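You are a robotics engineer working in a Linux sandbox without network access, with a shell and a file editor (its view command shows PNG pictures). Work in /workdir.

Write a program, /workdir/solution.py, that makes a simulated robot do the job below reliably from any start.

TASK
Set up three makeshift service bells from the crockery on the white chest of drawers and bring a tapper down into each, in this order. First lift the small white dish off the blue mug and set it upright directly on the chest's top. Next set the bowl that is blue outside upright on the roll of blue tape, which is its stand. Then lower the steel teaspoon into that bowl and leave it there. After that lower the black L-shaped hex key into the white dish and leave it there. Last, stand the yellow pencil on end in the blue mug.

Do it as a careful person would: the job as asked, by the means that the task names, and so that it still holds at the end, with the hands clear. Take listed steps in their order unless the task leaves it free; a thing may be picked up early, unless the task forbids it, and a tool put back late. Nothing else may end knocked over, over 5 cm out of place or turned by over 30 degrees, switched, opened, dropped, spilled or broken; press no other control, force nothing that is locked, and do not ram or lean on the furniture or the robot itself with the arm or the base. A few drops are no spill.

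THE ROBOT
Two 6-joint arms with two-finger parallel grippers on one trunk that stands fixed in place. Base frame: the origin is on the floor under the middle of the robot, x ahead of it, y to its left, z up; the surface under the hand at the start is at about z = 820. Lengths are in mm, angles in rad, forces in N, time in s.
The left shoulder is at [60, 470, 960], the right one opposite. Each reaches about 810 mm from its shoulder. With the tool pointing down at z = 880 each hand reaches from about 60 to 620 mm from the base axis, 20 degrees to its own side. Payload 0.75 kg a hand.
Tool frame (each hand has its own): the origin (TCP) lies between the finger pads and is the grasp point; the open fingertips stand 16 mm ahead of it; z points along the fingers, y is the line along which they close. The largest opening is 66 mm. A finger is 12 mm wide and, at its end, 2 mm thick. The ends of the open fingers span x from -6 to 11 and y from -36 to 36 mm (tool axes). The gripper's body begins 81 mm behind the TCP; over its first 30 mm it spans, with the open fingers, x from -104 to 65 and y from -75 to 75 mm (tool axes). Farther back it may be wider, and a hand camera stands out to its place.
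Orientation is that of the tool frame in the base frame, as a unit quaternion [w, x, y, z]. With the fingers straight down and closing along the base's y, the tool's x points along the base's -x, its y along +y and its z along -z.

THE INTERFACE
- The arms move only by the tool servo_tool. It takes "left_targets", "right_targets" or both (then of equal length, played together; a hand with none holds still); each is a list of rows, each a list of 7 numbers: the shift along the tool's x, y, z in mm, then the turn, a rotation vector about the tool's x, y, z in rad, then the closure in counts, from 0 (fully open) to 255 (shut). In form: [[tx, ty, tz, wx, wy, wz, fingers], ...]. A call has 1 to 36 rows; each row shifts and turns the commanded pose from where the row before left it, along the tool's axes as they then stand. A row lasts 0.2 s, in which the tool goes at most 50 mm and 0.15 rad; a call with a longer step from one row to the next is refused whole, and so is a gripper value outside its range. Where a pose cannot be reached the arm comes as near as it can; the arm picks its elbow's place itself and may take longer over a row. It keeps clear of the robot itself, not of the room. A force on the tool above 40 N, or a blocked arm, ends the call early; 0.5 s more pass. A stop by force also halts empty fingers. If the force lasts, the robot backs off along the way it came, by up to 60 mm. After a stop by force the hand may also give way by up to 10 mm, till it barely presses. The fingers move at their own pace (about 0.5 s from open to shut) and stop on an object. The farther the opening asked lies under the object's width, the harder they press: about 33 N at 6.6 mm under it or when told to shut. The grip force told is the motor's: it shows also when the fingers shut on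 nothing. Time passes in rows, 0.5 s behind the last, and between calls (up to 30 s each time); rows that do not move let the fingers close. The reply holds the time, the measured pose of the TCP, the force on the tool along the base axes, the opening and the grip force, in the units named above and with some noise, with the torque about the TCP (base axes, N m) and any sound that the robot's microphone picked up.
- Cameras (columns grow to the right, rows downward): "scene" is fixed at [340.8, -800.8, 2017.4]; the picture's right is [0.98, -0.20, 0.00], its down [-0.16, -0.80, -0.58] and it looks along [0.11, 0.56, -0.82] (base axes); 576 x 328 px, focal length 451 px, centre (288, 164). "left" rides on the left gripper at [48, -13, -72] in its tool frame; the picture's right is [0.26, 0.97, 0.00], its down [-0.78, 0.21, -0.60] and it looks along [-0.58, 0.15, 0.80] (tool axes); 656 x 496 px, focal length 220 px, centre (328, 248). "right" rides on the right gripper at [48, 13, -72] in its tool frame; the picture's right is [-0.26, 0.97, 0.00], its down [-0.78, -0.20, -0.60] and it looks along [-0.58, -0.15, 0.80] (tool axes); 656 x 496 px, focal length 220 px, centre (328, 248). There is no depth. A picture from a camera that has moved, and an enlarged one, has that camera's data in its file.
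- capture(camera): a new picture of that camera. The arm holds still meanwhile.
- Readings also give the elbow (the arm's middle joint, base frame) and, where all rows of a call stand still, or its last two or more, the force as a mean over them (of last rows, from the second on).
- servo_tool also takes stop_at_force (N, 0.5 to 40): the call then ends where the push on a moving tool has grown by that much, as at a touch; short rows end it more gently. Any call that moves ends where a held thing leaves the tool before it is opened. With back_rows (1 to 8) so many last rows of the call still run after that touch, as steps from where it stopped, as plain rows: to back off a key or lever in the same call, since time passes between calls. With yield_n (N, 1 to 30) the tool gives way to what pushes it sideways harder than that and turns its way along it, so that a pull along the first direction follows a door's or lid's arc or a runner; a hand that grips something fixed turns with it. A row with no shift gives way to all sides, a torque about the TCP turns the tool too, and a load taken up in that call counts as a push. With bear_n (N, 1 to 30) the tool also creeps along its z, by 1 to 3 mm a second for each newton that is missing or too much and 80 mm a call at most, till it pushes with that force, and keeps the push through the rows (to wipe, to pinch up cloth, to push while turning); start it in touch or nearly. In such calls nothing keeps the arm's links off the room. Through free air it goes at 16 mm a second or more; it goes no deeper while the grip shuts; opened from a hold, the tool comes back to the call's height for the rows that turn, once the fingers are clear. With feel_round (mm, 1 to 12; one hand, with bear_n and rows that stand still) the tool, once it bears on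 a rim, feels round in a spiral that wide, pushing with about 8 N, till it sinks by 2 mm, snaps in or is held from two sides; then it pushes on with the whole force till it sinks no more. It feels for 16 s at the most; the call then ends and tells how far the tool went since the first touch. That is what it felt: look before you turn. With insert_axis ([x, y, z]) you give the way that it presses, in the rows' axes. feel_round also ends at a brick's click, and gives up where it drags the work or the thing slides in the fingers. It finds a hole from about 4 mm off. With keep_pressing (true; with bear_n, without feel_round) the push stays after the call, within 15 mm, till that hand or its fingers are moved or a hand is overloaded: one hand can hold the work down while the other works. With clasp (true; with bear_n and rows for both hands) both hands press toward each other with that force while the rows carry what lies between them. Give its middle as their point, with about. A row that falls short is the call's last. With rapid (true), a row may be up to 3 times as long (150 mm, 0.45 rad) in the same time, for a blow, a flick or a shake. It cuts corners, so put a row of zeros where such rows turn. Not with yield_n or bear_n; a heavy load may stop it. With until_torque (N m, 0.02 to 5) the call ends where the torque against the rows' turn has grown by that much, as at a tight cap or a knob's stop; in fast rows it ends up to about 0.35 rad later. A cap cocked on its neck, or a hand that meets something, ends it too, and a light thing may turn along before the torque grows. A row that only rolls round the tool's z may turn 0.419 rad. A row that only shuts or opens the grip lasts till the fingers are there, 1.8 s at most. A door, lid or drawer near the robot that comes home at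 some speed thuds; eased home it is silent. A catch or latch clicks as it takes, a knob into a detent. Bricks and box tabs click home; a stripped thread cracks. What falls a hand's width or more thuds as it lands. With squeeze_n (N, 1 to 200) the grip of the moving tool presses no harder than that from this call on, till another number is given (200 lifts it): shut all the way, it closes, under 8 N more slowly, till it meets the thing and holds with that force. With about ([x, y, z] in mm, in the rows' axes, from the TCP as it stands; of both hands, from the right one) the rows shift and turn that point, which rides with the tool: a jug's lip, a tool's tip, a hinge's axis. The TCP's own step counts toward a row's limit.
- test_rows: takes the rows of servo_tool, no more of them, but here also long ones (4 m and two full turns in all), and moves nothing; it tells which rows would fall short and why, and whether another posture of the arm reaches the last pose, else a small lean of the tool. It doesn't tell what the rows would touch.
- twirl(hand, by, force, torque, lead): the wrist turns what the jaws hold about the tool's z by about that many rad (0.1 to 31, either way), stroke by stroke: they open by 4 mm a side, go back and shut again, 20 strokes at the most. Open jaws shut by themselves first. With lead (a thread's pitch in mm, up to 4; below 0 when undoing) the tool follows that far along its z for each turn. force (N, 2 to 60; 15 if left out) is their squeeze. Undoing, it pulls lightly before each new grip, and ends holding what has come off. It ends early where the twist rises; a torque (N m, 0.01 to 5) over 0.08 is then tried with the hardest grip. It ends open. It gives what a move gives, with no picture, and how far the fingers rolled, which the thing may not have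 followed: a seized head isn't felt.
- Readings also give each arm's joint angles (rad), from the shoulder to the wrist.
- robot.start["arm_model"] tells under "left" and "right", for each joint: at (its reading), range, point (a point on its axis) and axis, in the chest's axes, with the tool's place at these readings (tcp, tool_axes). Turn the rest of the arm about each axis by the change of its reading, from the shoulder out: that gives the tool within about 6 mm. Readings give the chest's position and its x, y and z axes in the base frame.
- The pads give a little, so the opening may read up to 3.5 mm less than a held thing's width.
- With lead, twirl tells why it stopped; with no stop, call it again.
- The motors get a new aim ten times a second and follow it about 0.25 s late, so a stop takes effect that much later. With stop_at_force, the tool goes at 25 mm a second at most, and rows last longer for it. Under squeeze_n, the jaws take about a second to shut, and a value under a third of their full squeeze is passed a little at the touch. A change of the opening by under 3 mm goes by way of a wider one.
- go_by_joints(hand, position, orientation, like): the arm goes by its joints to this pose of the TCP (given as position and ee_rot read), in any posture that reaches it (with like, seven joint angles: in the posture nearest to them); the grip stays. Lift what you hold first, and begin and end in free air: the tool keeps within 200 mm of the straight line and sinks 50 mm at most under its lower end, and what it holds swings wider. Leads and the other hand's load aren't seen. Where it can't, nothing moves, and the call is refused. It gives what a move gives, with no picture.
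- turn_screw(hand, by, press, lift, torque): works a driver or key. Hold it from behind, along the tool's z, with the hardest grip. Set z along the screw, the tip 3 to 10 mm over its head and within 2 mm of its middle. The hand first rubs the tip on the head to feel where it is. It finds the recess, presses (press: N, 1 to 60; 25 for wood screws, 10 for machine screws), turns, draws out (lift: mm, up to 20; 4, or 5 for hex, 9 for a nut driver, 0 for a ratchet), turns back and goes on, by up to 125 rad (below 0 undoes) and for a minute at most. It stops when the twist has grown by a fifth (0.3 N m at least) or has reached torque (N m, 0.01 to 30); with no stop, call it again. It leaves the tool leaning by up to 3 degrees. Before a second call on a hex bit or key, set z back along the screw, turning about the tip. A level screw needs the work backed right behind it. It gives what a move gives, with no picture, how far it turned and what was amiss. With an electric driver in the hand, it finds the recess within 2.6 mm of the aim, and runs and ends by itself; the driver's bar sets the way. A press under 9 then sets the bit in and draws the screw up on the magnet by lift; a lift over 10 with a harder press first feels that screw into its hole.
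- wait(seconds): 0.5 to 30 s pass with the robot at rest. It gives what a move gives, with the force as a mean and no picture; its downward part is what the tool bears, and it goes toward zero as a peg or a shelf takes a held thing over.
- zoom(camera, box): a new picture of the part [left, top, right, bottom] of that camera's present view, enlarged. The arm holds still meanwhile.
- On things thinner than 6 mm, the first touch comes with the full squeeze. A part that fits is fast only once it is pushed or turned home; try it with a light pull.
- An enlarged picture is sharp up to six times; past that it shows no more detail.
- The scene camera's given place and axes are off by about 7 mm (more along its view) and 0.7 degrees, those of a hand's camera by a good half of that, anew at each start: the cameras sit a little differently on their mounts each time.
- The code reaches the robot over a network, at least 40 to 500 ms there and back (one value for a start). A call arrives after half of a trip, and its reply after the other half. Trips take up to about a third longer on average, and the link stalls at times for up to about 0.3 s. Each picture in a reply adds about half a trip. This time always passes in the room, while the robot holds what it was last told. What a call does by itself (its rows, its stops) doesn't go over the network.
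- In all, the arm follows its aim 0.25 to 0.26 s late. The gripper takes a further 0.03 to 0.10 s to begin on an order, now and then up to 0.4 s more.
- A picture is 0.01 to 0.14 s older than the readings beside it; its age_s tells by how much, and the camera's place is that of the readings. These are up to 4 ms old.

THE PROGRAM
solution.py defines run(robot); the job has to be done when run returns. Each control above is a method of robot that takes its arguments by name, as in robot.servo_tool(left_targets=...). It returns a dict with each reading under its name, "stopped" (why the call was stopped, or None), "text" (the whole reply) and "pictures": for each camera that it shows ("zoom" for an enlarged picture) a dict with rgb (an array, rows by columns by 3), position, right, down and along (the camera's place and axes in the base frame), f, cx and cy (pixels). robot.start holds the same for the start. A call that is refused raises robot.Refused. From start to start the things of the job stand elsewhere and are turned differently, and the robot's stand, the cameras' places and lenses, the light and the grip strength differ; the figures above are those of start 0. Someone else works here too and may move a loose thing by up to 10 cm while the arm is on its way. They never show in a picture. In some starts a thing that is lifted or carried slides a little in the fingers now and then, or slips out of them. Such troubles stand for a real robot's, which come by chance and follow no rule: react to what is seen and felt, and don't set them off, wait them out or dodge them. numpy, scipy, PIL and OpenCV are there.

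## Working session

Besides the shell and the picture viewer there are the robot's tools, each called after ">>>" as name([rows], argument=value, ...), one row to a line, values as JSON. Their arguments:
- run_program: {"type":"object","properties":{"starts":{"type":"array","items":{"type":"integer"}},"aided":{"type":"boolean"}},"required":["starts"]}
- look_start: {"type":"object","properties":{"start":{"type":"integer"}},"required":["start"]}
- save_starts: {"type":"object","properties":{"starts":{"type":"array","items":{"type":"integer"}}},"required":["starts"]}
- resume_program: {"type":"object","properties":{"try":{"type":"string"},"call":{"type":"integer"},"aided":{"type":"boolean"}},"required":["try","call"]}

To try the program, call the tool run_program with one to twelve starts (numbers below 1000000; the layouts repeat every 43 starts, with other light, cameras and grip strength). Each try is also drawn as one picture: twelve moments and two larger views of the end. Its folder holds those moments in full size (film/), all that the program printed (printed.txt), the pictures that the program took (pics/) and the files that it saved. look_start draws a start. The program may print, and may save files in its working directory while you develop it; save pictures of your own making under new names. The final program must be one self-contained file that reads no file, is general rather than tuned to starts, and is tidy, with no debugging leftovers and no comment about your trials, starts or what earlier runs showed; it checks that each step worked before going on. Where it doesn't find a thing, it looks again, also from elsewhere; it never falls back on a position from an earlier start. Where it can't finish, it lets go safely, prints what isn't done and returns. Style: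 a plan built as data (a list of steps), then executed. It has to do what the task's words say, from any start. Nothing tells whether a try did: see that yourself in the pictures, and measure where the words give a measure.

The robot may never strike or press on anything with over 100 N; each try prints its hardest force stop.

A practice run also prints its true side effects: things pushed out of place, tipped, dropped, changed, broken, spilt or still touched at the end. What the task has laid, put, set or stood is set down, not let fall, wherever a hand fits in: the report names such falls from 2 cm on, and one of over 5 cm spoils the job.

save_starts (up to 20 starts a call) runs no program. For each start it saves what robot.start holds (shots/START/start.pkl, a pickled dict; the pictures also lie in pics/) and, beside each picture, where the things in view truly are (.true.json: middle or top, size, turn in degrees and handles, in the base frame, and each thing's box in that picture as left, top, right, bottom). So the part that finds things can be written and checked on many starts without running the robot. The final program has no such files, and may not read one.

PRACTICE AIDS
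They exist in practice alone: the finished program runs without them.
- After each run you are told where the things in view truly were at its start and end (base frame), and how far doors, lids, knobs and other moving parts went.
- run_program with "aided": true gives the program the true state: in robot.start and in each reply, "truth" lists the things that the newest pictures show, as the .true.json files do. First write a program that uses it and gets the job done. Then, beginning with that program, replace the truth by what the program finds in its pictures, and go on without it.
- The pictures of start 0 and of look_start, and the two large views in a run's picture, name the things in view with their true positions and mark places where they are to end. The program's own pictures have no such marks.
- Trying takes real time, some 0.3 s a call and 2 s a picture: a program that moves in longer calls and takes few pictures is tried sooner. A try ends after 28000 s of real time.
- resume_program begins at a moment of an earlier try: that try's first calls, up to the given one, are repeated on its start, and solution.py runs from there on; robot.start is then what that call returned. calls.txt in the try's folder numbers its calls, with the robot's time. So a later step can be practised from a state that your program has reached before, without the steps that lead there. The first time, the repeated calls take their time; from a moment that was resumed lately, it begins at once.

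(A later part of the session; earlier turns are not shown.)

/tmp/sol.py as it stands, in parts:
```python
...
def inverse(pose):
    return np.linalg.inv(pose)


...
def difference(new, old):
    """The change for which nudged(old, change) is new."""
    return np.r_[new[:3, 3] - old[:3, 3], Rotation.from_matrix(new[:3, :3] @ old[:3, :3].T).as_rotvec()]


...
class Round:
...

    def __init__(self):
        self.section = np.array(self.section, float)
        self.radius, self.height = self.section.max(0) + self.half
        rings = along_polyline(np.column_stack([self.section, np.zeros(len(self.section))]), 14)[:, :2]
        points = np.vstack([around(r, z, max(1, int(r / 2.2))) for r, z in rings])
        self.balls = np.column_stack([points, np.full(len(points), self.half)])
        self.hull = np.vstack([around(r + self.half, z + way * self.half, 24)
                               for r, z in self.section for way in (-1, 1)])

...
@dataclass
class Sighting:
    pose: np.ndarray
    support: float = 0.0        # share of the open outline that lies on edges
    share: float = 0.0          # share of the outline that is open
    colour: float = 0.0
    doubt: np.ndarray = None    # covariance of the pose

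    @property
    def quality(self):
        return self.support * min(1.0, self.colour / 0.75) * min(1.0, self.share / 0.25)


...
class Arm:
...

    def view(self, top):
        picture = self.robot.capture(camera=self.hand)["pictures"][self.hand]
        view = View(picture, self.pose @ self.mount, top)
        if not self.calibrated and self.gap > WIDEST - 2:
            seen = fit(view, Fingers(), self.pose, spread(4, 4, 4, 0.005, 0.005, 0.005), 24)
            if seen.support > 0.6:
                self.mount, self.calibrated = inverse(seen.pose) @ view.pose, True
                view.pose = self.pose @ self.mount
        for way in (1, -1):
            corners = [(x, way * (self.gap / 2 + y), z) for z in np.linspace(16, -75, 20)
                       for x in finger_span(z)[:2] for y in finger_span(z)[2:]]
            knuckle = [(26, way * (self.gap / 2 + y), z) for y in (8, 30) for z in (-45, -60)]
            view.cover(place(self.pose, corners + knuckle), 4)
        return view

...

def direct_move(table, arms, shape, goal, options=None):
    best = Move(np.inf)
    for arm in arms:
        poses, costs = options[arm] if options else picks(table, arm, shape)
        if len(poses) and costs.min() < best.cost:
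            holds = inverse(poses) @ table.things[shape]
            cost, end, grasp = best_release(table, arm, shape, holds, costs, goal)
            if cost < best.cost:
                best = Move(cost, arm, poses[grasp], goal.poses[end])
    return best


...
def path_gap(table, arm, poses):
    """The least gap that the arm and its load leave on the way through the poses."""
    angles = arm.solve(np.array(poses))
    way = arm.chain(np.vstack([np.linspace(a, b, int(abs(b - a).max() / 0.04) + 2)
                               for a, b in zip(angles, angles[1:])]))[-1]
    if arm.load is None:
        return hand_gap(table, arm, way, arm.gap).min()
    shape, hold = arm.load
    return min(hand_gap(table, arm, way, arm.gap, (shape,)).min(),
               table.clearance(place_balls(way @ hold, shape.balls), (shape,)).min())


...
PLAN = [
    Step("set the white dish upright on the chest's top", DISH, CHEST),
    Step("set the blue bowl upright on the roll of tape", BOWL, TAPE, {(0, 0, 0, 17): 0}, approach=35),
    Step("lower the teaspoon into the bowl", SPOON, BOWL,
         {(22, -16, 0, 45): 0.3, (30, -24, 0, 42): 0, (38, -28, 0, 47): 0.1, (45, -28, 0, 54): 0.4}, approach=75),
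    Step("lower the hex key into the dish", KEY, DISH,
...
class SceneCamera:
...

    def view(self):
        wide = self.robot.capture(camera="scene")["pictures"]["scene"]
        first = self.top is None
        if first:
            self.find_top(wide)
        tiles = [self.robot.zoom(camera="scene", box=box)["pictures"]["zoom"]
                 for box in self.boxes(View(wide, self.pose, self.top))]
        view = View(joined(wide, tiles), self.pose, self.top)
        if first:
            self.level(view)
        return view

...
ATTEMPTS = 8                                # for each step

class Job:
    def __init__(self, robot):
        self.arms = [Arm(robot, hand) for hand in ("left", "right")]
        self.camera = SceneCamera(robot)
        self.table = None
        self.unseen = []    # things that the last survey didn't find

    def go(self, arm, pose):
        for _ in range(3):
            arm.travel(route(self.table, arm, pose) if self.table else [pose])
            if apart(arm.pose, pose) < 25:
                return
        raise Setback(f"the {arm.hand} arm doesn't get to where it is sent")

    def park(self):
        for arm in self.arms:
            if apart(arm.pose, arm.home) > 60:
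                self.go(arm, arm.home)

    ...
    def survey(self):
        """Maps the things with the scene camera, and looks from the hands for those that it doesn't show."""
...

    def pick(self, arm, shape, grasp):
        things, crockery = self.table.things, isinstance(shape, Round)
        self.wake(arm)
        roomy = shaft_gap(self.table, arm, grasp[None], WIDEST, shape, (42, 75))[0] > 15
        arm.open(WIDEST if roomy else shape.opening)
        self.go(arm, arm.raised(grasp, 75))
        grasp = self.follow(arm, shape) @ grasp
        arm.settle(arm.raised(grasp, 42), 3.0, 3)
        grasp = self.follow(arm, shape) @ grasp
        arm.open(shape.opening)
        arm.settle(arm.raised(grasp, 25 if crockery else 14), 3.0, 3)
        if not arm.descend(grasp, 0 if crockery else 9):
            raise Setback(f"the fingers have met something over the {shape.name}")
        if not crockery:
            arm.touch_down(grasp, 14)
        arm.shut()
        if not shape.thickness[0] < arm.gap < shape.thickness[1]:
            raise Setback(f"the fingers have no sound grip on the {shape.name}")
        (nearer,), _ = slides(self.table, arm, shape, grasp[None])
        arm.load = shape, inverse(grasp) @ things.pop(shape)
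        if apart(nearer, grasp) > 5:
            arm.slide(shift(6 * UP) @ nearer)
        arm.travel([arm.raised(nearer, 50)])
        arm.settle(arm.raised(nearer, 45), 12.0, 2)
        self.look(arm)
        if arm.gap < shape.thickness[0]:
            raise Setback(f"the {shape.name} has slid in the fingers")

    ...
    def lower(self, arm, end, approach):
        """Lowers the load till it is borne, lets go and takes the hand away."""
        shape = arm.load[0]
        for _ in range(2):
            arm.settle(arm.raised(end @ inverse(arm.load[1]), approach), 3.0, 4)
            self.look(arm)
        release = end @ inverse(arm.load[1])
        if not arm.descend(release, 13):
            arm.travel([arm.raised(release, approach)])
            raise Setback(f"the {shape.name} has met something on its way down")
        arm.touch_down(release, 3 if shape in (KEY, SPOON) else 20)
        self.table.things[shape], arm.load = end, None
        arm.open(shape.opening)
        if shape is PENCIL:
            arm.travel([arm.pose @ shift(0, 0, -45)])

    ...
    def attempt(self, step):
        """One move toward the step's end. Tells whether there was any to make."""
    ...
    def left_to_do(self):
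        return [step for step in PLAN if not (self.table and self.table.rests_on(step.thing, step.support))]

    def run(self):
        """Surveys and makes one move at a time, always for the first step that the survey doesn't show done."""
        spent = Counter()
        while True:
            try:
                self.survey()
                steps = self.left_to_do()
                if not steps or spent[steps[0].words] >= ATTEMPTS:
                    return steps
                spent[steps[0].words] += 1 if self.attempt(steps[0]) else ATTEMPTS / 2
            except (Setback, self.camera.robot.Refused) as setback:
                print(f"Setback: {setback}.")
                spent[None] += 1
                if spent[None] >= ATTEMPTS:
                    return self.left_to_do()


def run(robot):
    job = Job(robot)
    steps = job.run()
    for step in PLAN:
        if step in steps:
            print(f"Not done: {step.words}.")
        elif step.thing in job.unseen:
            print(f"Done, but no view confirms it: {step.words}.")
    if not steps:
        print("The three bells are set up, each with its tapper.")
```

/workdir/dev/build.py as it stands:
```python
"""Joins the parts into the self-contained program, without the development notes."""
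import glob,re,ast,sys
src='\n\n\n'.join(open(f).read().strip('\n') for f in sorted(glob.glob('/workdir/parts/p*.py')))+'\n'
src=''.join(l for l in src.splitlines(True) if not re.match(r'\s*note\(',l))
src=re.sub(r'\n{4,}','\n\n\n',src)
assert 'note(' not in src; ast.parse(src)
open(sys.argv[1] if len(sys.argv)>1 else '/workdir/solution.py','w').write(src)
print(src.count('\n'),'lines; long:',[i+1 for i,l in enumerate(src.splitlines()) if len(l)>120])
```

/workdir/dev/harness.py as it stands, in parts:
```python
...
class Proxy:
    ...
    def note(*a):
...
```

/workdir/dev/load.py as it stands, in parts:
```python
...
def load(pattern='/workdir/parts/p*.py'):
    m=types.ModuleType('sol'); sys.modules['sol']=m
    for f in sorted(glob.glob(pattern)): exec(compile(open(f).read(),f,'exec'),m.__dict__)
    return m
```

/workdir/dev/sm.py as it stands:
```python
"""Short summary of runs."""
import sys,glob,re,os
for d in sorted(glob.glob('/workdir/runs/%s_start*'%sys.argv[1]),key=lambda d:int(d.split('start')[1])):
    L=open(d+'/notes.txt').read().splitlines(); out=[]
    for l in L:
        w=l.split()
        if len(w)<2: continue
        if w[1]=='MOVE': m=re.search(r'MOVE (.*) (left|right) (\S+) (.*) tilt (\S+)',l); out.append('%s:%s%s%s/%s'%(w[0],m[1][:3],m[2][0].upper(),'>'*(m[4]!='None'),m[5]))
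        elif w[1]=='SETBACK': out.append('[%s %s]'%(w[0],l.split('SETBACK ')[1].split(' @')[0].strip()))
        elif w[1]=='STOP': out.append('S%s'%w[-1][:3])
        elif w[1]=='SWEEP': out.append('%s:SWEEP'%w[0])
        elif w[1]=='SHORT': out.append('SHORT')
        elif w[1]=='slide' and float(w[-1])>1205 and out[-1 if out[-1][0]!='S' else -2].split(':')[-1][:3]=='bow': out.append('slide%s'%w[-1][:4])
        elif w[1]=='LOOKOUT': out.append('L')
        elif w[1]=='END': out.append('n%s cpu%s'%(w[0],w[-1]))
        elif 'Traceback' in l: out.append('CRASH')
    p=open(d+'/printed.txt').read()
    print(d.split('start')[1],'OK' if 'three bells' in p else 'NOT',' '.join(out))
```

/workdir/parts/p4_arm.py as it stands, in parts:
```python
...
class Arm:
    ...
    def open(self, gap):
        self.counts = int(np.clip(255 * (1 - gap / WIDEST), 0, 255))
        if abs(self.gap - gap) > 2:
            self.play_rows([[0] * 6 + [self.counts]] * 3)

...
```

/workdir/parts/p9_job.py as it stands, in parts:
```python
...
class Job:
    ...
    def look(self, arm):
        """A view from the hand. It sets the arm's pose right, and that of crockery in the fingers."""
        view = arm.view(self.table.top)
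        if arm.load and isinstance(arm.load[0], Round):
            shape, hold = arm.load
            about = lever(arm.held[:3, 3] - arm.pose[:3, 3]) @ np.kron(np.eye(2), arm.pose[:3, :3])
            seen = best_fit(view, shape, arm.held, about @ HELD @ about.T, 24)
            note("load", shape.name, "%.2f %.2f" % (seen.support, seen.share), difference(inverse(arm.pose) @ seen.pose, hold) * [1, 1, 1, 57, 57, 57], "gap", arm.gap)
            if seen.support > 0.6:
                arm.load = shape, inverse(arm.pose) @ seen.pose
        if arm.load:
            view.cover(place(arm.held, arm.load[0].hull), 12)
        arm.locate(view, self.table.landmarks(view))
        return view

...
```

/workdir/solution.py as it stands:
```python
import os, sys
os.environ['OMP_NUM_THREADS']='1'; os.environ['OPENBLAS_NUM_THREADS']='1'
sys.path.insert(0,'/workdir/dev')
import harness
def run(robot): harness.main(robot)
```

>>> run_program(starts=[51,52,56,60,61,62,63,65,66,67,68,69], aided=true)

```text
start 51: the program ran to its end; ended at 548 s after 328 calls; force stops 0; side effects: none; picture: runs/030_start51/film.png
truly, at the start (base frame, mm): small dish middle [520.0, -317.0, 926.0], turned 90.0 degrees; white chest top top [561.0, 100.0, 820.0], turned -90.0 degrees; cereal bowl middle [655.0, -173.0, 854.0], turned 173.0 degrees; masking tape middle [541.0, 102.0, 832.0], turned -29.0 degrees; teaspoon middle [397.0, -83.0, 827.0], turned 12.0 degrees; hex key middle [425.0, -21.0, 822.0], turned 4.0 degrees; pencil middle [401.0, -272.0, 824.0], turned -61.0 degrees; mug middle [520.0, -299.0, 867.0], turned 90.0 degrees; lid middle [520.0, 273.0, 1030.0], turned -110.0 degrees; water bottle middle [520.0, 273.0, 926.0], turned -110.0 degrees
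truly, at the end (base frame, mm): small dish middle [447.0, -172.0, 831.0], turned 90.0 degrees; cereal bowl middle [541.0, 101.0, 871.0], turned 174.0 degrees; masking tape middle [541.0, 102.0, 832.0], turned -30.0 degrees; teaspoon middle [553.0, 79.0, 883.0], turned 121.0 degrees; hex key middle [431.0, -172.0, 838.0], turned 0.0 degrees; pencil middle [521.0, -298.0, 898.0], turned -76.0 degrees; mug middle [520.0, -299.0, 867.0], turned 90.0 degrees; lid middle [520.0, 273.0, 1030.0], turned -110.0 degrees
truly, parts that move: top white chest drawer slides from 0 (shut) to 343 (open) mm: 0 at the start, 0 to 0 on the way, 0 at the end; second white chest drawer slides from 0 (shut) to 343 (open) mm: 0 at the start, 0 to 0 on the way, 0 at the end
The three bells are set up, each with its tapper.

start 52: the program ran to its end; ended at 532 s after 298 calls; force stops 0; side effects: none; picture: runs/030_start52/film.png
truly, at the start (base frame, mm): small dish middle [470.0, -154.0, 926.0], turned 90.0 degrees; white chest top top [511.0, 150.0, 820.0], turned -90.0 degrees; cereal bowl middle [631.0, -59.0, 854.0], turned 147.0 degrees; masking tape middle [582.0, 196.0, 832.0], turned 96.0 degrees; teaspoon middle [301.0, 140.0, 827.0], turned 89.0 degrees; hex key middle [454.0, 144.0, 822.0], turned -73.0 degrees; pencil middle [384.0, -132.0, 824.0], turned 81.0 degrees; mug middle [470.0, -136.0, 867.0], turned 90.0 degrees; lid middle [470.0, 436.0, 1030.0], turned -110.0 degrees; water bottle middle [470.0, 436.0, 926.0], turned -110.0 degrees
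truly, at the end (base frame, mm): small dish middle [388.0, 41.0, 831.0], turned 134.0 degrees; white chest top top [511.0, 150.0, 820.0], turned -90.0 degrees; cereal bowl middle [584.0, 197.0, 870.0], turned 129.0 degrees; masking tape middle [584.0, 197.0, 832.0], turned 96.0 degrees; teaspoon middle [599.0, 176.0, 883.0], turned 119.0 degrees; hex key middle [397.0, 53.0, 838.0], turned -121.0 degrees; pencil middle [484.0, -166.0, 898.0], turned 144.0 degrees; mug middle [470.0, -136.0, 867.0], turned 89.0 degrees; lid middle [470.0, 436.0, 1030.0], turned -110.0 degrees
truly, parts that move: top white chest drawer slides from 0 (shut) to 343 (open) mm: 0 at the start, 0 to 0 on the way, 0 at the end; second white chest drawer slides from 0 (shut) to 343 (open) mm: 0 at the start, 0 to 0 on the way, 0 at the end
Setback: the hex key has slipped from the fingers.
The three bells are set up, each with its tapper.

start 56: the program ran to its end; ended at 605 s after 319 calls; force stops 0; side effects: none; picture: runs/030_start56/film.png
truly, at the start (base frame, mm): small dish middle [520.0, -295.0, 926.0], turned 90.0 degrees; white chest top top [561.0, 100.0, 820.0], turned -90.0 degrees; cereal bowl middle [580.0, -145.0, 854.0], turned 90.0 degrees; masking tape middle [622.0, 45.0, 832.0], turned 116.0 degrees; teaspoon middle [360.0, -111.0, 827.0], turned 98.0 degrees; hex key middle [454.0, 99.0, 822.0], turned 6.0 degrees; pencil middle [413.0, -165.0, 824.0], turned -93.0 degrees; mug middle [520.0, -277.0, 867.0], turned 90.0 degrees; lid middle [520.0, 295.0, 1030.0], turned -110.0 degrees; water bottle middle [520.0, 295.0, 926.0], turned -110.0 degrees
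truly, at the end (base frame, mm): small dish middle [414.0, 158.0, 831.0], turned 166.0 degrees; white chest top top [561.0, 100.0, 820.0], turned -90.0 degrees; cereal bowl middle [621.0, 45.0, 871.0], turned 104.0 degrees; masking tape middle [621.0, 45.0, 832.0], turned 117.0 degrees; teaspoon middle [634.0, 23.0, 882.0], turned 123.0 degrees; hex key middle [401.0, 156.0, 838.0], turned -1.0 degrees; pencil middle [520.0, -276.0, 897.0], turned -95.0 degrees; mug middle [520.0, -276.0, 867.0], turned 89.0 degrees
truly, parts that move: top white chest drawer slides from 0 (shut) to 343 (open) mm: 0 at the start, 0 to 0 on the way, 0 at the end; second white chest drawer slides from 0 (shut) to 343 (open) mm: 0 at the start, 0 to 0 on the way, 0 at the end
Setback: the spoon has slipped from the fingers.
The three bells are set up, each with its tapper.

start 60: the program ran to its end; ended at 539 s after 282 calls; force stops 0; side effects: none; picture: runs/030_start60/film.png
truly, at the start (base frame, mm): small dish middle [470.0, -320.0, 926.0], turned 90.0 degrees; white chest top top [511.0, 100.0, 820.0], turned -90.0 degrees; cereal bowl middle [530.0, -170.0, 854.0], turned 90.0 degrees; masking tape middle [535.0, 131.0, 832.0], turned -10.0 degrees; teaspoon middle [362.0, -125.0, 827.0], turned -21.0 degrees; hex key middle [359.0, 108.0, 822.0], turned 138.0 degrees; pencil middle [319.0, -273.0, 824.0], turned 66.0 degrees; mug middle [470.0, -302.0, 867.0], turned 90.0 degrees; lid middle [470.0, 270.0, 1030.0], turned -110.0 degrees; water bottle middle [470.0, 270.0, 926.0], turned -110.0 degrees
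truly, at the end (base frame, mm): small dish middle [366.0, 17.0, 831.0], turned 151.0 degrees; white chest top top [511.0, 100.0, 820.0], turned -90.0 degrees; cereal bowl middle [537.0, 131.0, 871.0], turned 132.0 degrees; masking tape middle [537.0, 131.0, 832.0], turned -10.0 degrees; teaspoon middle [512.0, 139.0, 882.0], turned -14.0 degrees; hex key middle [375.0, 9.0, 838.0], turned 135.0 degrees; pencil middle [468.0, -339.0, 898.0], turned -90.0 degrees; mug middle [470.0, -302.0, 867.0], turned 90.0 degrees; lid middle [470.0, 270.0, 1030.0], turned -110.0 degrees; water bottle middle [470.0, 270.0, 926.0], turned -110.0 degrees
truly, parts that move: top white chest drawer slides from 0 (shut) to 343 (open) mm: 0 at the start, 0 to 0 on the way, 0 at the end; second white chest drawer slides from 0 (shut) to 343 (open) mm: 0 at the start, 0 to 0 on the way, 0 at the end
Setback: the pencil is not where it was.
The three bells are set up, each with its tapper.

start 61: the program ran to its end; ended at 631 s after 323 calls; force stops 0; side effects: none; picture: runs/030_start61/film.png
truly, at the start (base frame, mm): small dish middle [520.0, -191.0, 926.0], turned 90.0 degrees; white chest top top [561.0, 100.0, 820.0], turned -90.0 degrees; cereal bowl middle [682.0, -122.0, 854.0], turned -13.0 degrees; masking tape middle [538.0, 174.0, 832.0], turned 11.0 degrees; teaspoon middle [384.0, 5.0, 827.0], turned -139.0 degrees; hex key middle [401.0, 123.0, 822.0], turned 142.0 degrees; pencil middle [400.0, -151.0, 824.0], turned 86.0 degrees; mug middle [520.0, -173.0, 867.0], turned 90.0 degrees; lid middle [520.0, 399.0, 1030.0], turned -110.0 degrees
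truly, at the end (base frame, mm): small dish middle [602.0, -273.0, 831.0], turned 153.0 degrees; white chest top top [561.0, 100.0, 820.0], turned -90.0 degrees; cereal bowl middle [537.0, 173.0, 871.0], turned -41.0 degrees; masking tape middle [538.0, 173.0, 832.0], turned 11.0 degrees; teaspoon middle [564.0, 179.0, 883.0], turned -164.0 degrees; hex key middle [593.0, -284.0, 838.0], turned 44.0 degrees; pencil middle [534.0, -202.0, 897.0], turned 144.0 degrees; mug middle [520.0, -172.0, 867.0], turned 91.0 degrees
truly, parts that move: top white chest drawer slides from 0 (shut) to 343 (open) mm: 0 at the start, 0 to 0 on the way, 0 at the end; second white chest drawer slides from 0 (shut) to 343 (open) mm: 0 at the start, 0 to 0 on the way, 0 at the end
The three bells are set up, each with its tapper.

start 62: the program ran to its end; ended at 382 s after 225 calls; force stops 0; side effects: none; picture: runs/030_start62/film.png
truly, at the start (base frame, mm): small dish middle [470.0, -274.0, 926.0], turned 90.0 degrees; white chest top top [511.0, 100.0, 820.0], turned -90.0 degrees; cereal bowl middle [661.0, -151.0, 854.0], turned 157.0 degrees; masking tape middle [412.0, 113.0, 832.0], turned 112.0 degrees; teaspoon middle [360.0, -161.0, 827.0], turned -177.0 degrees; hex key middle [382.0, 1.0, 822.0], turned -11.0 degrees; pencil middle [353.0, -265.0, 824.0], turned 134.0 degrees; mug middle [470.0, -256.0, 867.0], turned 90.0 degrees; lid middle [470.0, 316.0, 1030.0], turned -110.0 degrees; water bottle middle [470.0, 316.0, 926.0], turned -110.0 degrees
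truly, at the end (base frame, mm): small dish middle [503.0, -121.0, 831.0], turned 118.0 degrees; white chest top top [511.0, 100.0, 820.0], turned -90.0 degrees; cereal bowl middle [411.0, 110.0, 871.0], turned -171.0 degrees; masking tape middle [412.0, 111.0, 832.0], turned 112.0 degrees; teaspoon middle [429.0, 130.0, 882.0], turned -134.0 degrees; hex key middle [488.0, -117.0, 838.0], turned -15.0 degrees; pencil middle [484.0, -287.0, 899.0], turned -47.0 degrees; mug middle [470.0, -256.0, 867.0], turned 90.0 degrees; lid middle [470.0, 316.0, 1030.0], turned -110.0 degrees; water bottle middle [470.0, 316.0, 926.0], turned -110.0 degrees
truly, parts that move: top white chest drawer slides from 0 (shut) to 343 (open) mm: 0 at the start, 0 to 0 on the way, 0 at the end; second white chest drawer slides from 0 (shut) to 343 (open) mm: 0 at the start, 0 to 0 on the way, 0 at the end
The three bells are set up, each with its tapper.

start 63: the program ran to its end; ended at 566 s after 277 calls; force stops 0; side effects: none; picture: runs/030_start63/film.png
truly, at the start (base frame, mm): small dish middle [470.0, -179.0, 926.0], turned 90.0 degrees; white chest top top [511.0, 150.0, 820.0], turned -90.0 degrees; cereal bowl middle [627.0, -54.0, 854.0], turned -55.0 degrees; masking tape middle [494.0, 219.0, 832.0], turned -165.0 degrees; teaspoon middle [326.0, 9.0, 827.0], turned -126.0 degrees; hex key middle [378.0, 191.0, 822.0], turned -106.0 degrees; pencil middle [341.0, -161.0, 824.0], turned 107.0 degrees; mug middle [470.0, -161.0, 867.0], turned 90.0 degrees; lid middle [470.0, 411.0, 1030.0], turned -110.0 degrees
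truly, at the end (base frame, mm): small dish middle [397.0, -71.0, 831.0], turned 88.0 degrees; white chest top top [511.0, 150.0, 820.0], turned -90.0 degrees; cereal bowl middle [493.0, 217.0, 870.0], turned -54.0 degrees; masking tape middle [493.0, 218.0, 832.0], turned -164.0 degrees; teaspoon middle [506.0, 240.0, 882.0], turned -119.0 degrees; hex key middle [410.0, -74.0, 838.0], turned 165.0 degrees; pencil middle [484.0, -190.0, 898.0], turned 145.0 degrees; mug middle [469.0, -161.0, 867.0], turned 90.0 degrees; lid middle [470.0, 411.0, 1030.0], turned -110.0 degrees
truly, parts that move: top white chest drawer slides from 0 (shut) to 343 (open) mm: 0 at the start, 0 to 0 on the way, 0 at the end; second white chest drawer slides from 0 (shut) to 343 (open) mm: 0 at the start, 0 to 0 on the way, 0 at the end
The three bells are set up, each with its tapper.

start 65: the program ran to its end; ended at 581 s after 355 calls; force stops 0; side effects: none; picture: runs/030_start65/film.png
truly, at the start (base frame, mm): small dish middle [470.0, -199.0, 926.0], turned 90.0 degrees; white chest top top [511.0, 100.0, 820.0], turned -90.0 degrees; cereal bowl middle [648.0, -105.0, 854.0], turned 153.0 degrees; masking tape middle [564.0, 169.0, 832.0], turned -12.0 degrees; teaspoon middle [508.0, 6.0, 827.0], turned 90.0 degrees; hex key middle [395.0, 165.0, 822.0], turned 39.0 degrees; pencil middle [389.0, -214.0, 824.0], turned -107.0 degrees; mug middle [470.0, -181.0, 867.0], turned 90.0 degrees; lid middle [470.0, 391.0, 1030.0], turned -110.0 degrees; water bottle middle [470.0, 391.0, 926.0], turned -110.0 degrees
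truly, at the end (base frame, mm): small dish middle [347.0, -90.0, 831.0], turned 93.0 degrees; white chest top top [511.0, 100.0, 820.0], turned -90.0 degrees; cereal bowl middle [565.0, 170.0, 870.0], turned 141.0 degrees; masking tape middle [565.0, 170.0, 832.0], turned -11.0 degrees; teaspoon middle [572.0, 146.0, 883.0], turned 104.0 degrees; hex key middle [356.0, -104.0, 838.0], turned 121.0 degrees; pencil middle [455.0, -187.0, 898.0], turned 150.0 degrees; mug middle [470.0, -181.0, 867.0], turned 91.0 degrees; lid middle [470.0, 391.0, 1030.0], turned -110.0 degrees
truly, parts that move: top white chest drawer slides from 0 (shut) to 343 (open) mm: 0 at the start, 0 to 0 on the way, 0 at the end; second white chest drawer slides from 0 (shut) to 343 (open) mm: 0 at the start, 0 to 0 on the way, 0 at the end
Setback: the bowl has slid in the fingers.
The three bells are set up, each with its tapper.

start 66: the program ran to its end; ended at 494 s after 242 calls; force stops 0; side effects: none; picture: runs/030_start66/film.png
truly, at the start (base frame, mm): small dish middle [470.0, -4.0, 926.0], turned 90.0 degrees; white chest top top [511.0, 300.0, 820.0], turned -90.0 degrees; cereal bowl middle [640.0, 122.0, 854.0], turned 4.0 degrees; masking tape middle [473.0, 343.0, 832.0], turned 161.0 degrees; teaspoon middle [431.0, 138.0, 827.0], turned 9.0 degrees; hex key middle [325.0, 375.0, 822.0], turned -89.0 degrees; pencil middle [400.0, -14.0, 824.0], turned -97.0 degrees; mug middle [470.0, 14.0, 867.0], turned 90.0 degrees; water bottle middle [470.0, 586.0, 926.0], turned -110.0 degrees; top white chest drawer middle [445.0, 300.0, 696.0], slid to 0.0 (shut 0.0, open 343.0)
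truly, at the end (base frame, mm): small dish middle [371.0, 245.0, 831.0], turned 94.0 degrees; white chest top top [511.0, 300.0, 820.0], turned -90.0 degrees; cereal bowl middle [479.0, 345.0, 870.0], turned 2.0 degrees; masking tape middle [479.0, 345.0, 832.0], turned 161.0 degrees; teaspoon middle [453.0, 338.0, 882.0], turned 16.0 degrees; hex key middle [375.0, 258.0, 838.0], turned -106.0 degrees; pencil middle [485.0, 9.0, 898.0], turned 40.0 degrees; mug middle [470.0, 15.0, 867.0], turned 90.0 degrees
truly, parts that move: top white chest drawer slides from 0 (shut) to 343 (open) mm: 0 at the start, 0 to 0 on the way, 0 at the end; second white chest drawer slides from 0 (shut) to 343 (open) mm: 0 at the start, 0 to 0 on the way, 0 at the end
Setback: the hex key doesn't show where it was.
The three bells are set up, each with its tapper.

start 67: the program ran to its end; ended at 486 s after 279 calls; force stops 0; side effects: none; picture: runs/030_start67/film.png
truly, at the start (base frame, mm): small dish middle [564.0, -40.0, 926.0], turned 90.0 degrees; white chest top top [511.0, 200.0, 820.0], turned -90.0 degrees; cereal bowl middle [630.0, 128.0, 854.0], turned 92.0 degrees; masking tape middle [645.0, 351.0, 832.0], turned 46.0 degrees; teaspoon middle [332.0, 132.0, 827.0], turned -132.0 degrees; hex key middle [441.0, 254.0, 822.0], turned 3.0 degrees; pencil middle [397.0, -43.0, 824.0], turned -155.0 degrees; mug middle [564.0, -22.0, 867.0], turned 90.0 degrees
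truly, at the end (base frame, mm): small dish middle [408.0, 63.0, 831.0], turned 89.0 degrees; white chest top top [511.0, 200.0, 820.0], turned -90.0 degrees; cereal bowl middle [646.0, 351.0, 871.0], turned 111.0 degrees; masking tape middle [646.0, 351.0, 832.0], turned 46.0 degrees; teaspoon middle [671.0, 356.0, 883.0], turned -166.0 degrees; hex key middle [400.0, 52.0, 838.0], turned 60.0 degrees; pencil middle [558.0, -59.0, 898.0], turned -115.0 degrees; mug middle [564.0, -23.0, 867.0], turned 89.0 degrees
truly, parts that move: top white chest drawer slides from 0 (shut) to 343 (open) mm: 0 at the start, 0 to 0 on the way, 0 at the end; second white chest drawer slides from 0 (shut) to 343 (open) mm: 0 at the start, 0 to 0 on the way, 0 at the end
Setback: the hex key has slipped from the fingers.
The three bells are set up, each with its tapper.

start 68: the program ran to its end; ended at 420 s after 290 calls; force stops 0; side effects: none; picture: runs/030_start68/film.png
truly, at the start (base frame, mm): small dish middle [470.0, -223.0, 926.0], turned 90.0 degrees; white chest top top [511.0, 100.0, 820.0], turned -90.0 degrees; cereal bowl middle [576.0, -57.0, 854.0], turned -176.0 degrees; masking tape middle [545.0, 117.0, 832.0], turned 41.0 degrees; teaspoon middle [363.0, 14.0, 827.0], turned 6.0 degrees; hex key middle [401.0, 135.0, 822.0], turned 158.0 degrees; pencil middle [344.0, -167.0, 824.0], turned 102.0 degrees; mug middle [470.0, -205.0, 867.0], turned 90.0 degrees; lid middle [470.0, 367.0, 1030.0], turned -110.0 degrees; water bottle middle [470.0, 367.0, 926.0], turned -110.0 degrees
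truly, at the end (base frame, mm): small dish middle [417.0, -119.0, 831.0], turned 5.0 degrees; white chest top top [511.0, 100.0, 820.0], turned -90.0 degrees; cereal bowl middle [544.0, 117.0, 871.0], turned 167.0 degrees; masking tape middle [544.0, 117.0, 832.0], turned 41.0 degrees; teaspoon middle [560.0, 97.0, 883.0], turned 120.0 degrees; hex key middle [426.0, -129.0, 838.0], turned 134.0 degrees; pencil middle [483.0, -236.0, 898.0], turned 133.0 degrees; mug middle [470.0, -206.0, 867.0], turned 91.0 degrees; lid middle [470.0, 367.0, 1030.0], turned -110.0 degrees; water bottle middle [470.0, 367.0, 926.0], turned -110.0 degrees
truly, parts that move: top white chest drawer slides from 0 (shut) to 343 (open) mm: 0 at the start, 0 to 0 on the way, 0 at the end; second white chest drawer slides from 0 (shut) to 343 (open) mm: 0 at the start, 0 to 0 on the way, 0 at the end
The three bells are set up, each with its tapper.

start 69: the program ran to its end; ended at 507 s after 282 calls; force stops 0; side effects: none; picture: runs/030_start69/film.png
truly, at the start (base frame, mm): small dish middle [470.0, -261.0, 926.0], turned 90.0 degrees; white chest top top [511.0, 100.0, 820.0], turned -90.0 degrees; cereal bowl middle [622.0, -109.0, 854.0], turned 64.0 degrees; masking tape middle [595.0, 147.0, 832.0], turned 63.0 degrees; teaspoon middle [365.0, 57.0, 827.0], turned 179.0 degrees; hex key middle [404.0, 143.0, 822.0], turned 132.0 degrees; pencil middle [334.0, -160.0, 824.0], turned 62.0 degrees; mug middle [470.0, -243.0, 867.0], turned 90.0 degrees; lid middle [470.0, 329.0, 1030.0], turned -110.0 degrees; water bottle middle [470.0, 329.0, 926.0], turned -110.0 degrees
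truly, at the end (base frame, mm): small dish middle [516.0, 43.0, 831.0], turned 15.0 degrees; white chest top top [511.0, 100.0, 820.0], turned -90.0 degrees; cereal bowl middle [596.0, 144.0, 871.0], turned 79.0 degrees; masking tape middle [596.0, 144.0, 832.0], turned 63.0 degrees; teaspoon middle [621.0, 138.0, 883.0], turned 165.0 degrees; hex key middle [533.0, 39.0, 839.0], turned 165.0 degrees; pencil middle [477.0, -278.0, 897.0], turned 114.0 degrees; mug middle [471.0, -243.0, 867.0], turned 90.0 degrees; lid middle [470.0, 329.0, 1030.0], turned -110.0 degrees; water bottle middle [470.0, 329.0, 926.0], turned -110.0 degrees
truly, parts that move: top white chest drawer slides from 0 (shut) to 343 (open) mm: 0 at the start, 0 to 0 on the way, 0 at the end; second white chest drawer slides from 0 (shut) to 343 (open) mm: 0 at the start, 0 to 0 on the way, 0 at the end
The three bells are set up, each with its tapper.
```

```bash
cd /workdir; python dev/sm.py 030; cat > /tmp/sb.py <<'EOF'
import sys,glob
for pat in sys.argv[1:]:
  for d in sorted(glob.glob('/workdir/runs/%s*'%pat)):
    L=[l for l in open(d+'/notes.txt').read().splitlines() if not any(k in l for k in('locate',' map ',' MAP ','TRUTH',' slide ','descend'))]
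    for i,l in enumerate(L):
        if 'SETBACK' in l:
            print('==',d.split('/')[-1]); j=i-3
            for m in L[max(j,0):i+3]: print(' '.join(m.split())[:170])
EOF
python /tmp/sb.py 030; grep -c rose runs/030*/notes.txt | tr '\n' ' '
```

```text
51 OK 7:disR>/17 48:bowR>/18 89:bowL/40 slide1254 139:spoR>/15 180:spoL/0 229:hexR/15 268:penR/12 n328 cpu142
52 OK 7:disR>/17 48:bowR>/18 slide1212 98:bowL/18 140:spoL/0 185:hexL/0 [201 the hex key has slipped from the fingers] 207:hexL/0 250:penR/35 n298 cpu119
56 OK 5:disR>/34 60:bowR>/18 L 104:bowL/33 142:spoL/30 [159 the spoon has slipped from the fingers] 167:spoL/30 215:hexL/0 261:penR/12 n319 cpu136
60 OK 5:disR>/17 43:bowR>/18 80:bowL/18 127:spoL/30 182:hexL/0 219:penR/12 [224 the pencil is not where it was] 229:penR/25 L n282 cpu115
61 OK L 12:disR>/17 51:bowR>/41 slide1266 101:bowL/18 143:spoL/0 190:hexL>/15 229:hexR/30 274:penR/25 n323 cpu93
62 OK 5:disR>/17 48:bowR/18 91:spoR/15 139:hexR/30 177:penR/25 n225 cpu90
63 OK L 12:disR>/17 47:bowR>/23 slide1205 88:bowL/18 126:spoL/0 169:hexL/15 225:penR/35 n277 cpu107
65 OK 7:disR>/17 50:bowR>/22 L 101:bowL/18 [112 the bowl has slid in the fingers] L 136:bowL/18 170:spoR>/30 215:spoL/0 261:hexL/0 305:penR/25 n355 cpu137
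66 OK 6:disL>/17 43:bowL/18 94:spoL/0 141:hexL/0 [146 the hex key doesn't show where it was] 152:hexL/15 190:penR/25 n242 cpu94
67 OK 6:disR>/23 49:bowL/18 101:spoL/0 145:hexL/0 [161 the hex key has slipped from the fingers] 168:hexL/0 208:penR/25 L n279 cpu91
68 OK 9:disR>/17 49:bowR>/18 88:bowL/18 137:spoL/0 189:hexL/15 240:penR/0 n290 cpu84
69 OK 8:disR>/23 55:bowR>/18 95:bowL/33 145:spoL/0 186:hexL/15 231:penR/12 L n282 cpu112
== 030_start52
190 find hex key 1.00/1.00/2.36 [ 0.1 -0.1 0.3 -0. -0. 0. ] @ [454 144] z[820 825] y-73 t0
198 touch [ 8.1 2. -0.1 -0.1 0. ]
200 shut 4.8 [ 2.4 1.1 -0.2 0.5 -0.4 0.1] @ [457 146] z[820 826] y-73 t0
201 SETBACK the hex key has slipped from the fingers @ [461 152] z[820 825] y-72 t0
207 MOVE hex key left 1.1 None tilt 0
210 find hex key 0.99/1.00/2.36 [-0.1 0.1 0.3 0. 0. -0.3] @ [461 152] z[820 825] y-72 t0
== 030_start56
150 find spoon 0.64/0.81/1.79 [ 0.1 0. 0.2 -0. -0. 0. ] @ [ 360 -111] z[820 834] y98 t0
156 touch [7.9 5.9 1.9 2.4]
158 shut 5.0 [ 4.5 2. 2.1 -0.4 -0. 0.7] @ [ 361 -110] z[820 835] y101 t1
159 SETBACK the spoon has slipped from the fingers @ [ 361 -120] z[816 839] y103 t18
167 MOVE spoon left 3.9 None tilt 30
172 find spoon 0.76/0.88/1.62 [ 0. 0.1 0.3 -0. -0. -1. ] @ [ 361 -120] z[816 839] y103 t18
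== 030_start60
219 MOVE pencil right 0.6 None tilt 12
222 find pencil 0.94/1.00/2.25 [ 0.1 0.5 0. 0. -0. -0.4] @ [ 319 -273] z[820 828] y66 t0
224 find pencil 0.94/1.00/1.76 [48.4 56.6 0.1 0.1 -0.1 -0.1] @ [ 371 -212] z[820 828] y66 t0
224 SETBACK the pencil is not where it was @ [ 371 -212] z[820 828] y66 t0
229 MOVE pencil right 0.7 None tilt 25
231 find pencil 1.00/1.00/2.24 [ 0.1 0.1 0.1 -0. 0. -0.5] @ [ 375 -207] z[820 828] y65 t0
== 030_start65
105 find bowl 0.97/0.87/2.43 [-0.2 -0.3 0.4 -0.2 0.1 -0.1] @ [407 40] z[820 888] y135 t0
110 shut 10.2 [-1.3 0.1 -1. 0.1 -0.1 -0.4] @ [408 42] z[819 891] y138 t1
112 load bowl 0.43 0.59 [-6.1 1.5 3.5 -3.1 -7.3 -4.4] gap 3.7 @ [408 46] z[828 914] y141 t6
112 SETBACK the bowl has slid in the fingers @ [408 46] z[828 914] y141 t6
116 load bowl 0.44 0.57 [-7.5 0.3 0.8 -2.7 -8.1 -4.7] gap 3.5 @ [411 44] z[818 901] y140 t5
117 load bowl 0.47 0.58 [-9.4 0.2 -0.8 -2.5 -9.5 -5. ] gap 3.5 @ [411 44] z[818 900] y140 t5
== 030_start66
141 MOVE hex key left 0.3 None tilt 0
144 find hex key 1.00/1.00/2.36 [-0.1 -0.1 0.2 0. 0. 0.1] @ [325 375] z[820 825] y-89 t0
146 find hex key 0.06/1.00/0.11 [-3.5 -0.7 0. 0. -0. 0.2] @ [383 444] z[820 825] y-100 t0
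146 SETBACK the hex key doesn't show where it was @ [383 444] z[820 825] y-100 t0
152 MOVE hex key left 0.4 None tilt 15
154 find hex key 1.00/1.00/2.36 [-0. -0. 0.4 -0. -0. 0.3] @ [383 444] z[820 825] y-100 t0
== 030_start67
150 find hex key 0.93/1.00/2.36 [ 0. -0. 0.2 0. -0. 0. ] @ [441 254] z[820 825] y3 t0
158 touch [9.7 7.2 5.4 2.3 1.2 1.3]
160 shut 4.9 [-0.1 -0. 1.3 0.1 -0.4 0.1] @ [441 254] z[820 825] y3 t0
161 SETBACK the hex key has slipped from the fingers @ [434 262] z[820 825] y10 t0
168 MOVE hex key left 0.3 None tilt 0
171 find hex key 1.00/1.00/2.36 [-0.1 -0.1 -0.2 -0. 0. -0.3] @ [434 262] z[820 825] y10 t0
runs/030_start51/notes.txt:0 runs/030_start52/notes.txt:0 runs/030_start56/notes.txt:0 runs/030_start60/notes.txt:0 runs/030_start61/notes.txt:0 runs/030_start62/notes.txt:0 runs/030_start63/notes.txt:0 runs/030_start65/notes.txt:0 runs/030_start66/notes.txt:0 runs/030_start67/notes.txt:0 runs/030_start68/notes.txt:0 runs/030_start69/notes.txt:0 
```

```bash
cd /workdir; python dev/build.py /tmp/sol.py; python - <<'EOF'
import ast,re,collections
src=open('/tmp/sol.py').read(); t=ast.parse(src)
words=collections.Counter(re.findall(r'[A-Za-z_]\w*',re.sub(r'#.*|"""[\s\S]*?"""','',src)))
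defs=set()
for n in ast.walk(t):
    if isinstance(n,(ast.FunctionDef,ast.ClassDef)): defs.add(n.name)
    if isinstance(n,ast.Name) and isinstance(n.ctx,ast.Store): defs.add(n.id)
    if isinstance(n,ast.Attribute) and isinstance(n.ctx,ast.Store): defs.add(n.attr)
    if isinstance(n,ast.alias): defs.add(n.asname or n.name)
print('once:',[d for d in defs if words[d]<2])
for f in ast.walk(t):
    if isinstance(f,ast.FunctionDef):
        st={n.id for n in ast.walk(f) if isinstance(n,ast.Name) and isinstance(n.ctx,ast.Store)}|{a.arg for a in f.args.args}
        ld={n.id for n in ast.walk(f) if isinstance(n,ast.Name) and isinstance(n.ctx,ast.Load)}
        u=st-ld-{'_','self','eye'}
        if u: print(f.name,u)
print('no doc:',[f.name for f in ast.walk(t) if isinstance(f,(ast.FunctionDef,ast.ClassDef)) and not ast.get_docstring(f) and f.end_lineno-f.lineno>7 and f.name not in('outline','probes','__init__')])
EOF
```

```text
1845 lines; long: []
once: []
look {'hold'}
no doc: ['Dish', 'Bowl', 'Tape', 'Mug', 'Bottle', 'Spoon', 'Sighting', 'direct_move', 'Job', 'run', 'view', 'view', 'pick']
```

```bash
cd /workdir; cat dev/tplan.py; python - <<'EOF'
import sys; sys.path.insert(0,'dev'); from ed import *
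sub('p9_job','''            shape, hold = arm.load
            about =''','''            shape = arm.load[0]
            about =''')
sub('p9_job','''difference(inverse(arm.pose) @ seen.pose, hold)''','''difference(inverse(arm.pose) @ seen.pose, arm.load[1])''')
cut('p9_job','''        spent = Counter()
''','''def run(robot):''','''        spent = Counter()
        while spent[None] < ATTEMPTS:
            try:
                self.survey()
                steps = self.left_to_do()
                if not steps or spent[steps[0].words] >= ATTEMPTS:
                    break
                spent[steps[0].words] += 1 if self.attempt(steps[0]) else ATTEMPTS / 2
            except Exception as trouble:
                note("SETBACK", trouble, "" if isinstance(trouble, Setback) else __import__("traceback").format_exc())
                print(f"Setback: {trouble}.")
                spent[None] += 1
        with suppress(Setback):
            self.park()
        return self.left_to_do()


''')
sub('p9_job','''class Job:
    def __init__''','''class Job:
    """Carries out PLAN with both arms."""

    def __init__''')
sub('p9_job','''    def go(self, arm, pose):
''','''    def go(self, arm, pose):
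        """Takes the hand to the pose by a route over the things."""
''')
sub('p9_job','''    def pick(self, arm, shape, grasp):
''','''    def pick(self, arm, shape, grasp):
        """Closes in on the shape with two looks, grips it, lifts it and checks that it has come along."""
''')
sub('p6_plan','''def direct_move(table, arms, shape, goal, options=None):
''','''def direct_move(table, arms, shape, goal, options=None):
    """The cheapest move that takes the shape to the goal with one grasp."""
''')
sub('p8_survey','''    def view(self):
''','''    def view(self):
        """A view of the whole top, pieced together from enlarged pictures."""
''')
sub('p4_arm','''    def view(self, top):
''','''    def view(self, top):
        """A view with the fingers blanked. The first with open fingers tells how the camera sits on the hand."""
''')
sub('p3_vision','''class Sighting:
''','''class Sighting:
    """A pose at which a view shows a shape, and how well."""
''')
EOF
python dev/build.py /tmp/sol.py
```

```text
import sys; sys.path.insert(0,'/workdir/dev'); from tsurvey import *; from tr import truth
from multiprocessing import Pool
np.set_printoptions(precision=0)
def setup(i):
    r=Fake(); r.start=pickle.load(open(f'/workdir/shots/{i}/start.pkl','rb')); return true_table(truth(i)),[S.Arm(r,h) for h in('left','right')]
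def one(i):
    t,arms=setup(i); out=[]; t0=time.time()
    for k,step in enumerate(S.PLAN):
        for n in range(3):
            m=S.choose_move(t,arms,step,S.PLAN[k+1:])
            if m.arm is None: out.append(step.thing.name+' NONE'); break
            rel=m.end@S.inverse(t.things[step.thing])@m.grasp; D=lambda p:np.linalg.norm(m.arm.wrist(p))
            if m.cost>1.2 or step.thing is S.BOWL: out.append('%s%s %.1f t%.0f/%.0f D%.0f/%.0f'%(step.thing.name[:3],m.arm.hand[0].upper(),m.cost,180-S.lean(m.grasp)/S.DEG,180-S.lean(rel)/S.DEG,D(m.grasp),D(rel))+' s%.0f/%.0f'%(m.arm.leverage(m.grasp),m.arm.leverage(rel))+'>'*(m.spot is not None))
            t=t.changed(step.thing,m.end)
            if m.spot is None or k==0: break
    return '%d (%.0fs) '%(i,time.time()-t0)+' | '.join(out)
if __name__=='__main__':
    for l in Pool(2).imap(one,[int(a) for a in sys.argv[1:]] or range(32)): print(l,flush=True)
1854 lines; long: []
```

```bash
cd /workdir && ls && ls parts dev bak && wc -l parts/* && cat dev/build.py && cat dev/stub.py
```

```text
bak
dev
out
parts
pics
runs
shots
solution.py
start0
bak:
parts_a
parts_b
parts_c
parts_d
parts_e
solution_fallback1.py
solution_fallback2.py
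solution_fallback3.py

dev:
__pycache__
build.py
bw.py
cal.py
ed.py
exp.py
exp_bowl.py
exp_dish.py
exp_dish2.py
exp_far.py
exp_sweep.py
exp_touch.py
harness.py
kin.py
load.py
looks.py
mos.py
plot.py
resume.py
rp.py
rs.py
sm.py
stub.py
stub_copy.py
tplan.py
tr.py
tsurvey.py
tsv.py
v.py

parts:
p1_geometry.py
p2_shapes.py
p3_vision.py
p4_arm.py
p5_map.py
p6_plan.py
p7_steps.py
p8_survey.py
p9_job.py
  115 parts/p1_geometry.py
  284 parts/p2_shapes.py
  260 parts/p3_vision.py
  361 parts/p4_arm.py
   82 parts/p5_map.py
  263 parts/p6_plan.py
   25 parts/p7_steps.py
  196 parts/p8_survey.py
  292 parts/p9_job.py
 1878 total
"""Joins the parts into the self-contained program, without the development notes."""
import glob,re,ast,sys
src='\n\n\n'.join(open(f).read().strip('\n') for f in sorted(glob.glob('/workdir/parts/p*.py')))+'\n'
src=''.join(l for l in src.splitlines(True) if not re.match(r'\s*note\(',l))
src=re.sub(r'\n{4,}','\n\n\n',src)
assert 'note(' not in src; ast.parse(src)
open(sys.argv[1] if len(sys.argv)>1 else '/workdir/solution.py','w').write(src)
print(src.count('\n'),'lines; long:',[i+1 for i,l in enumerate(src.splitlines()) if len(l)>120])
import os, sys
os.environ['OMP_NUM_THREADS']='1'; os.environ['OPENBLAS_NUM_THREADS']='1'
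sys.path.insert(0,'/workdir/dev')
import harness
def run(robot): harness.main(robot)
```

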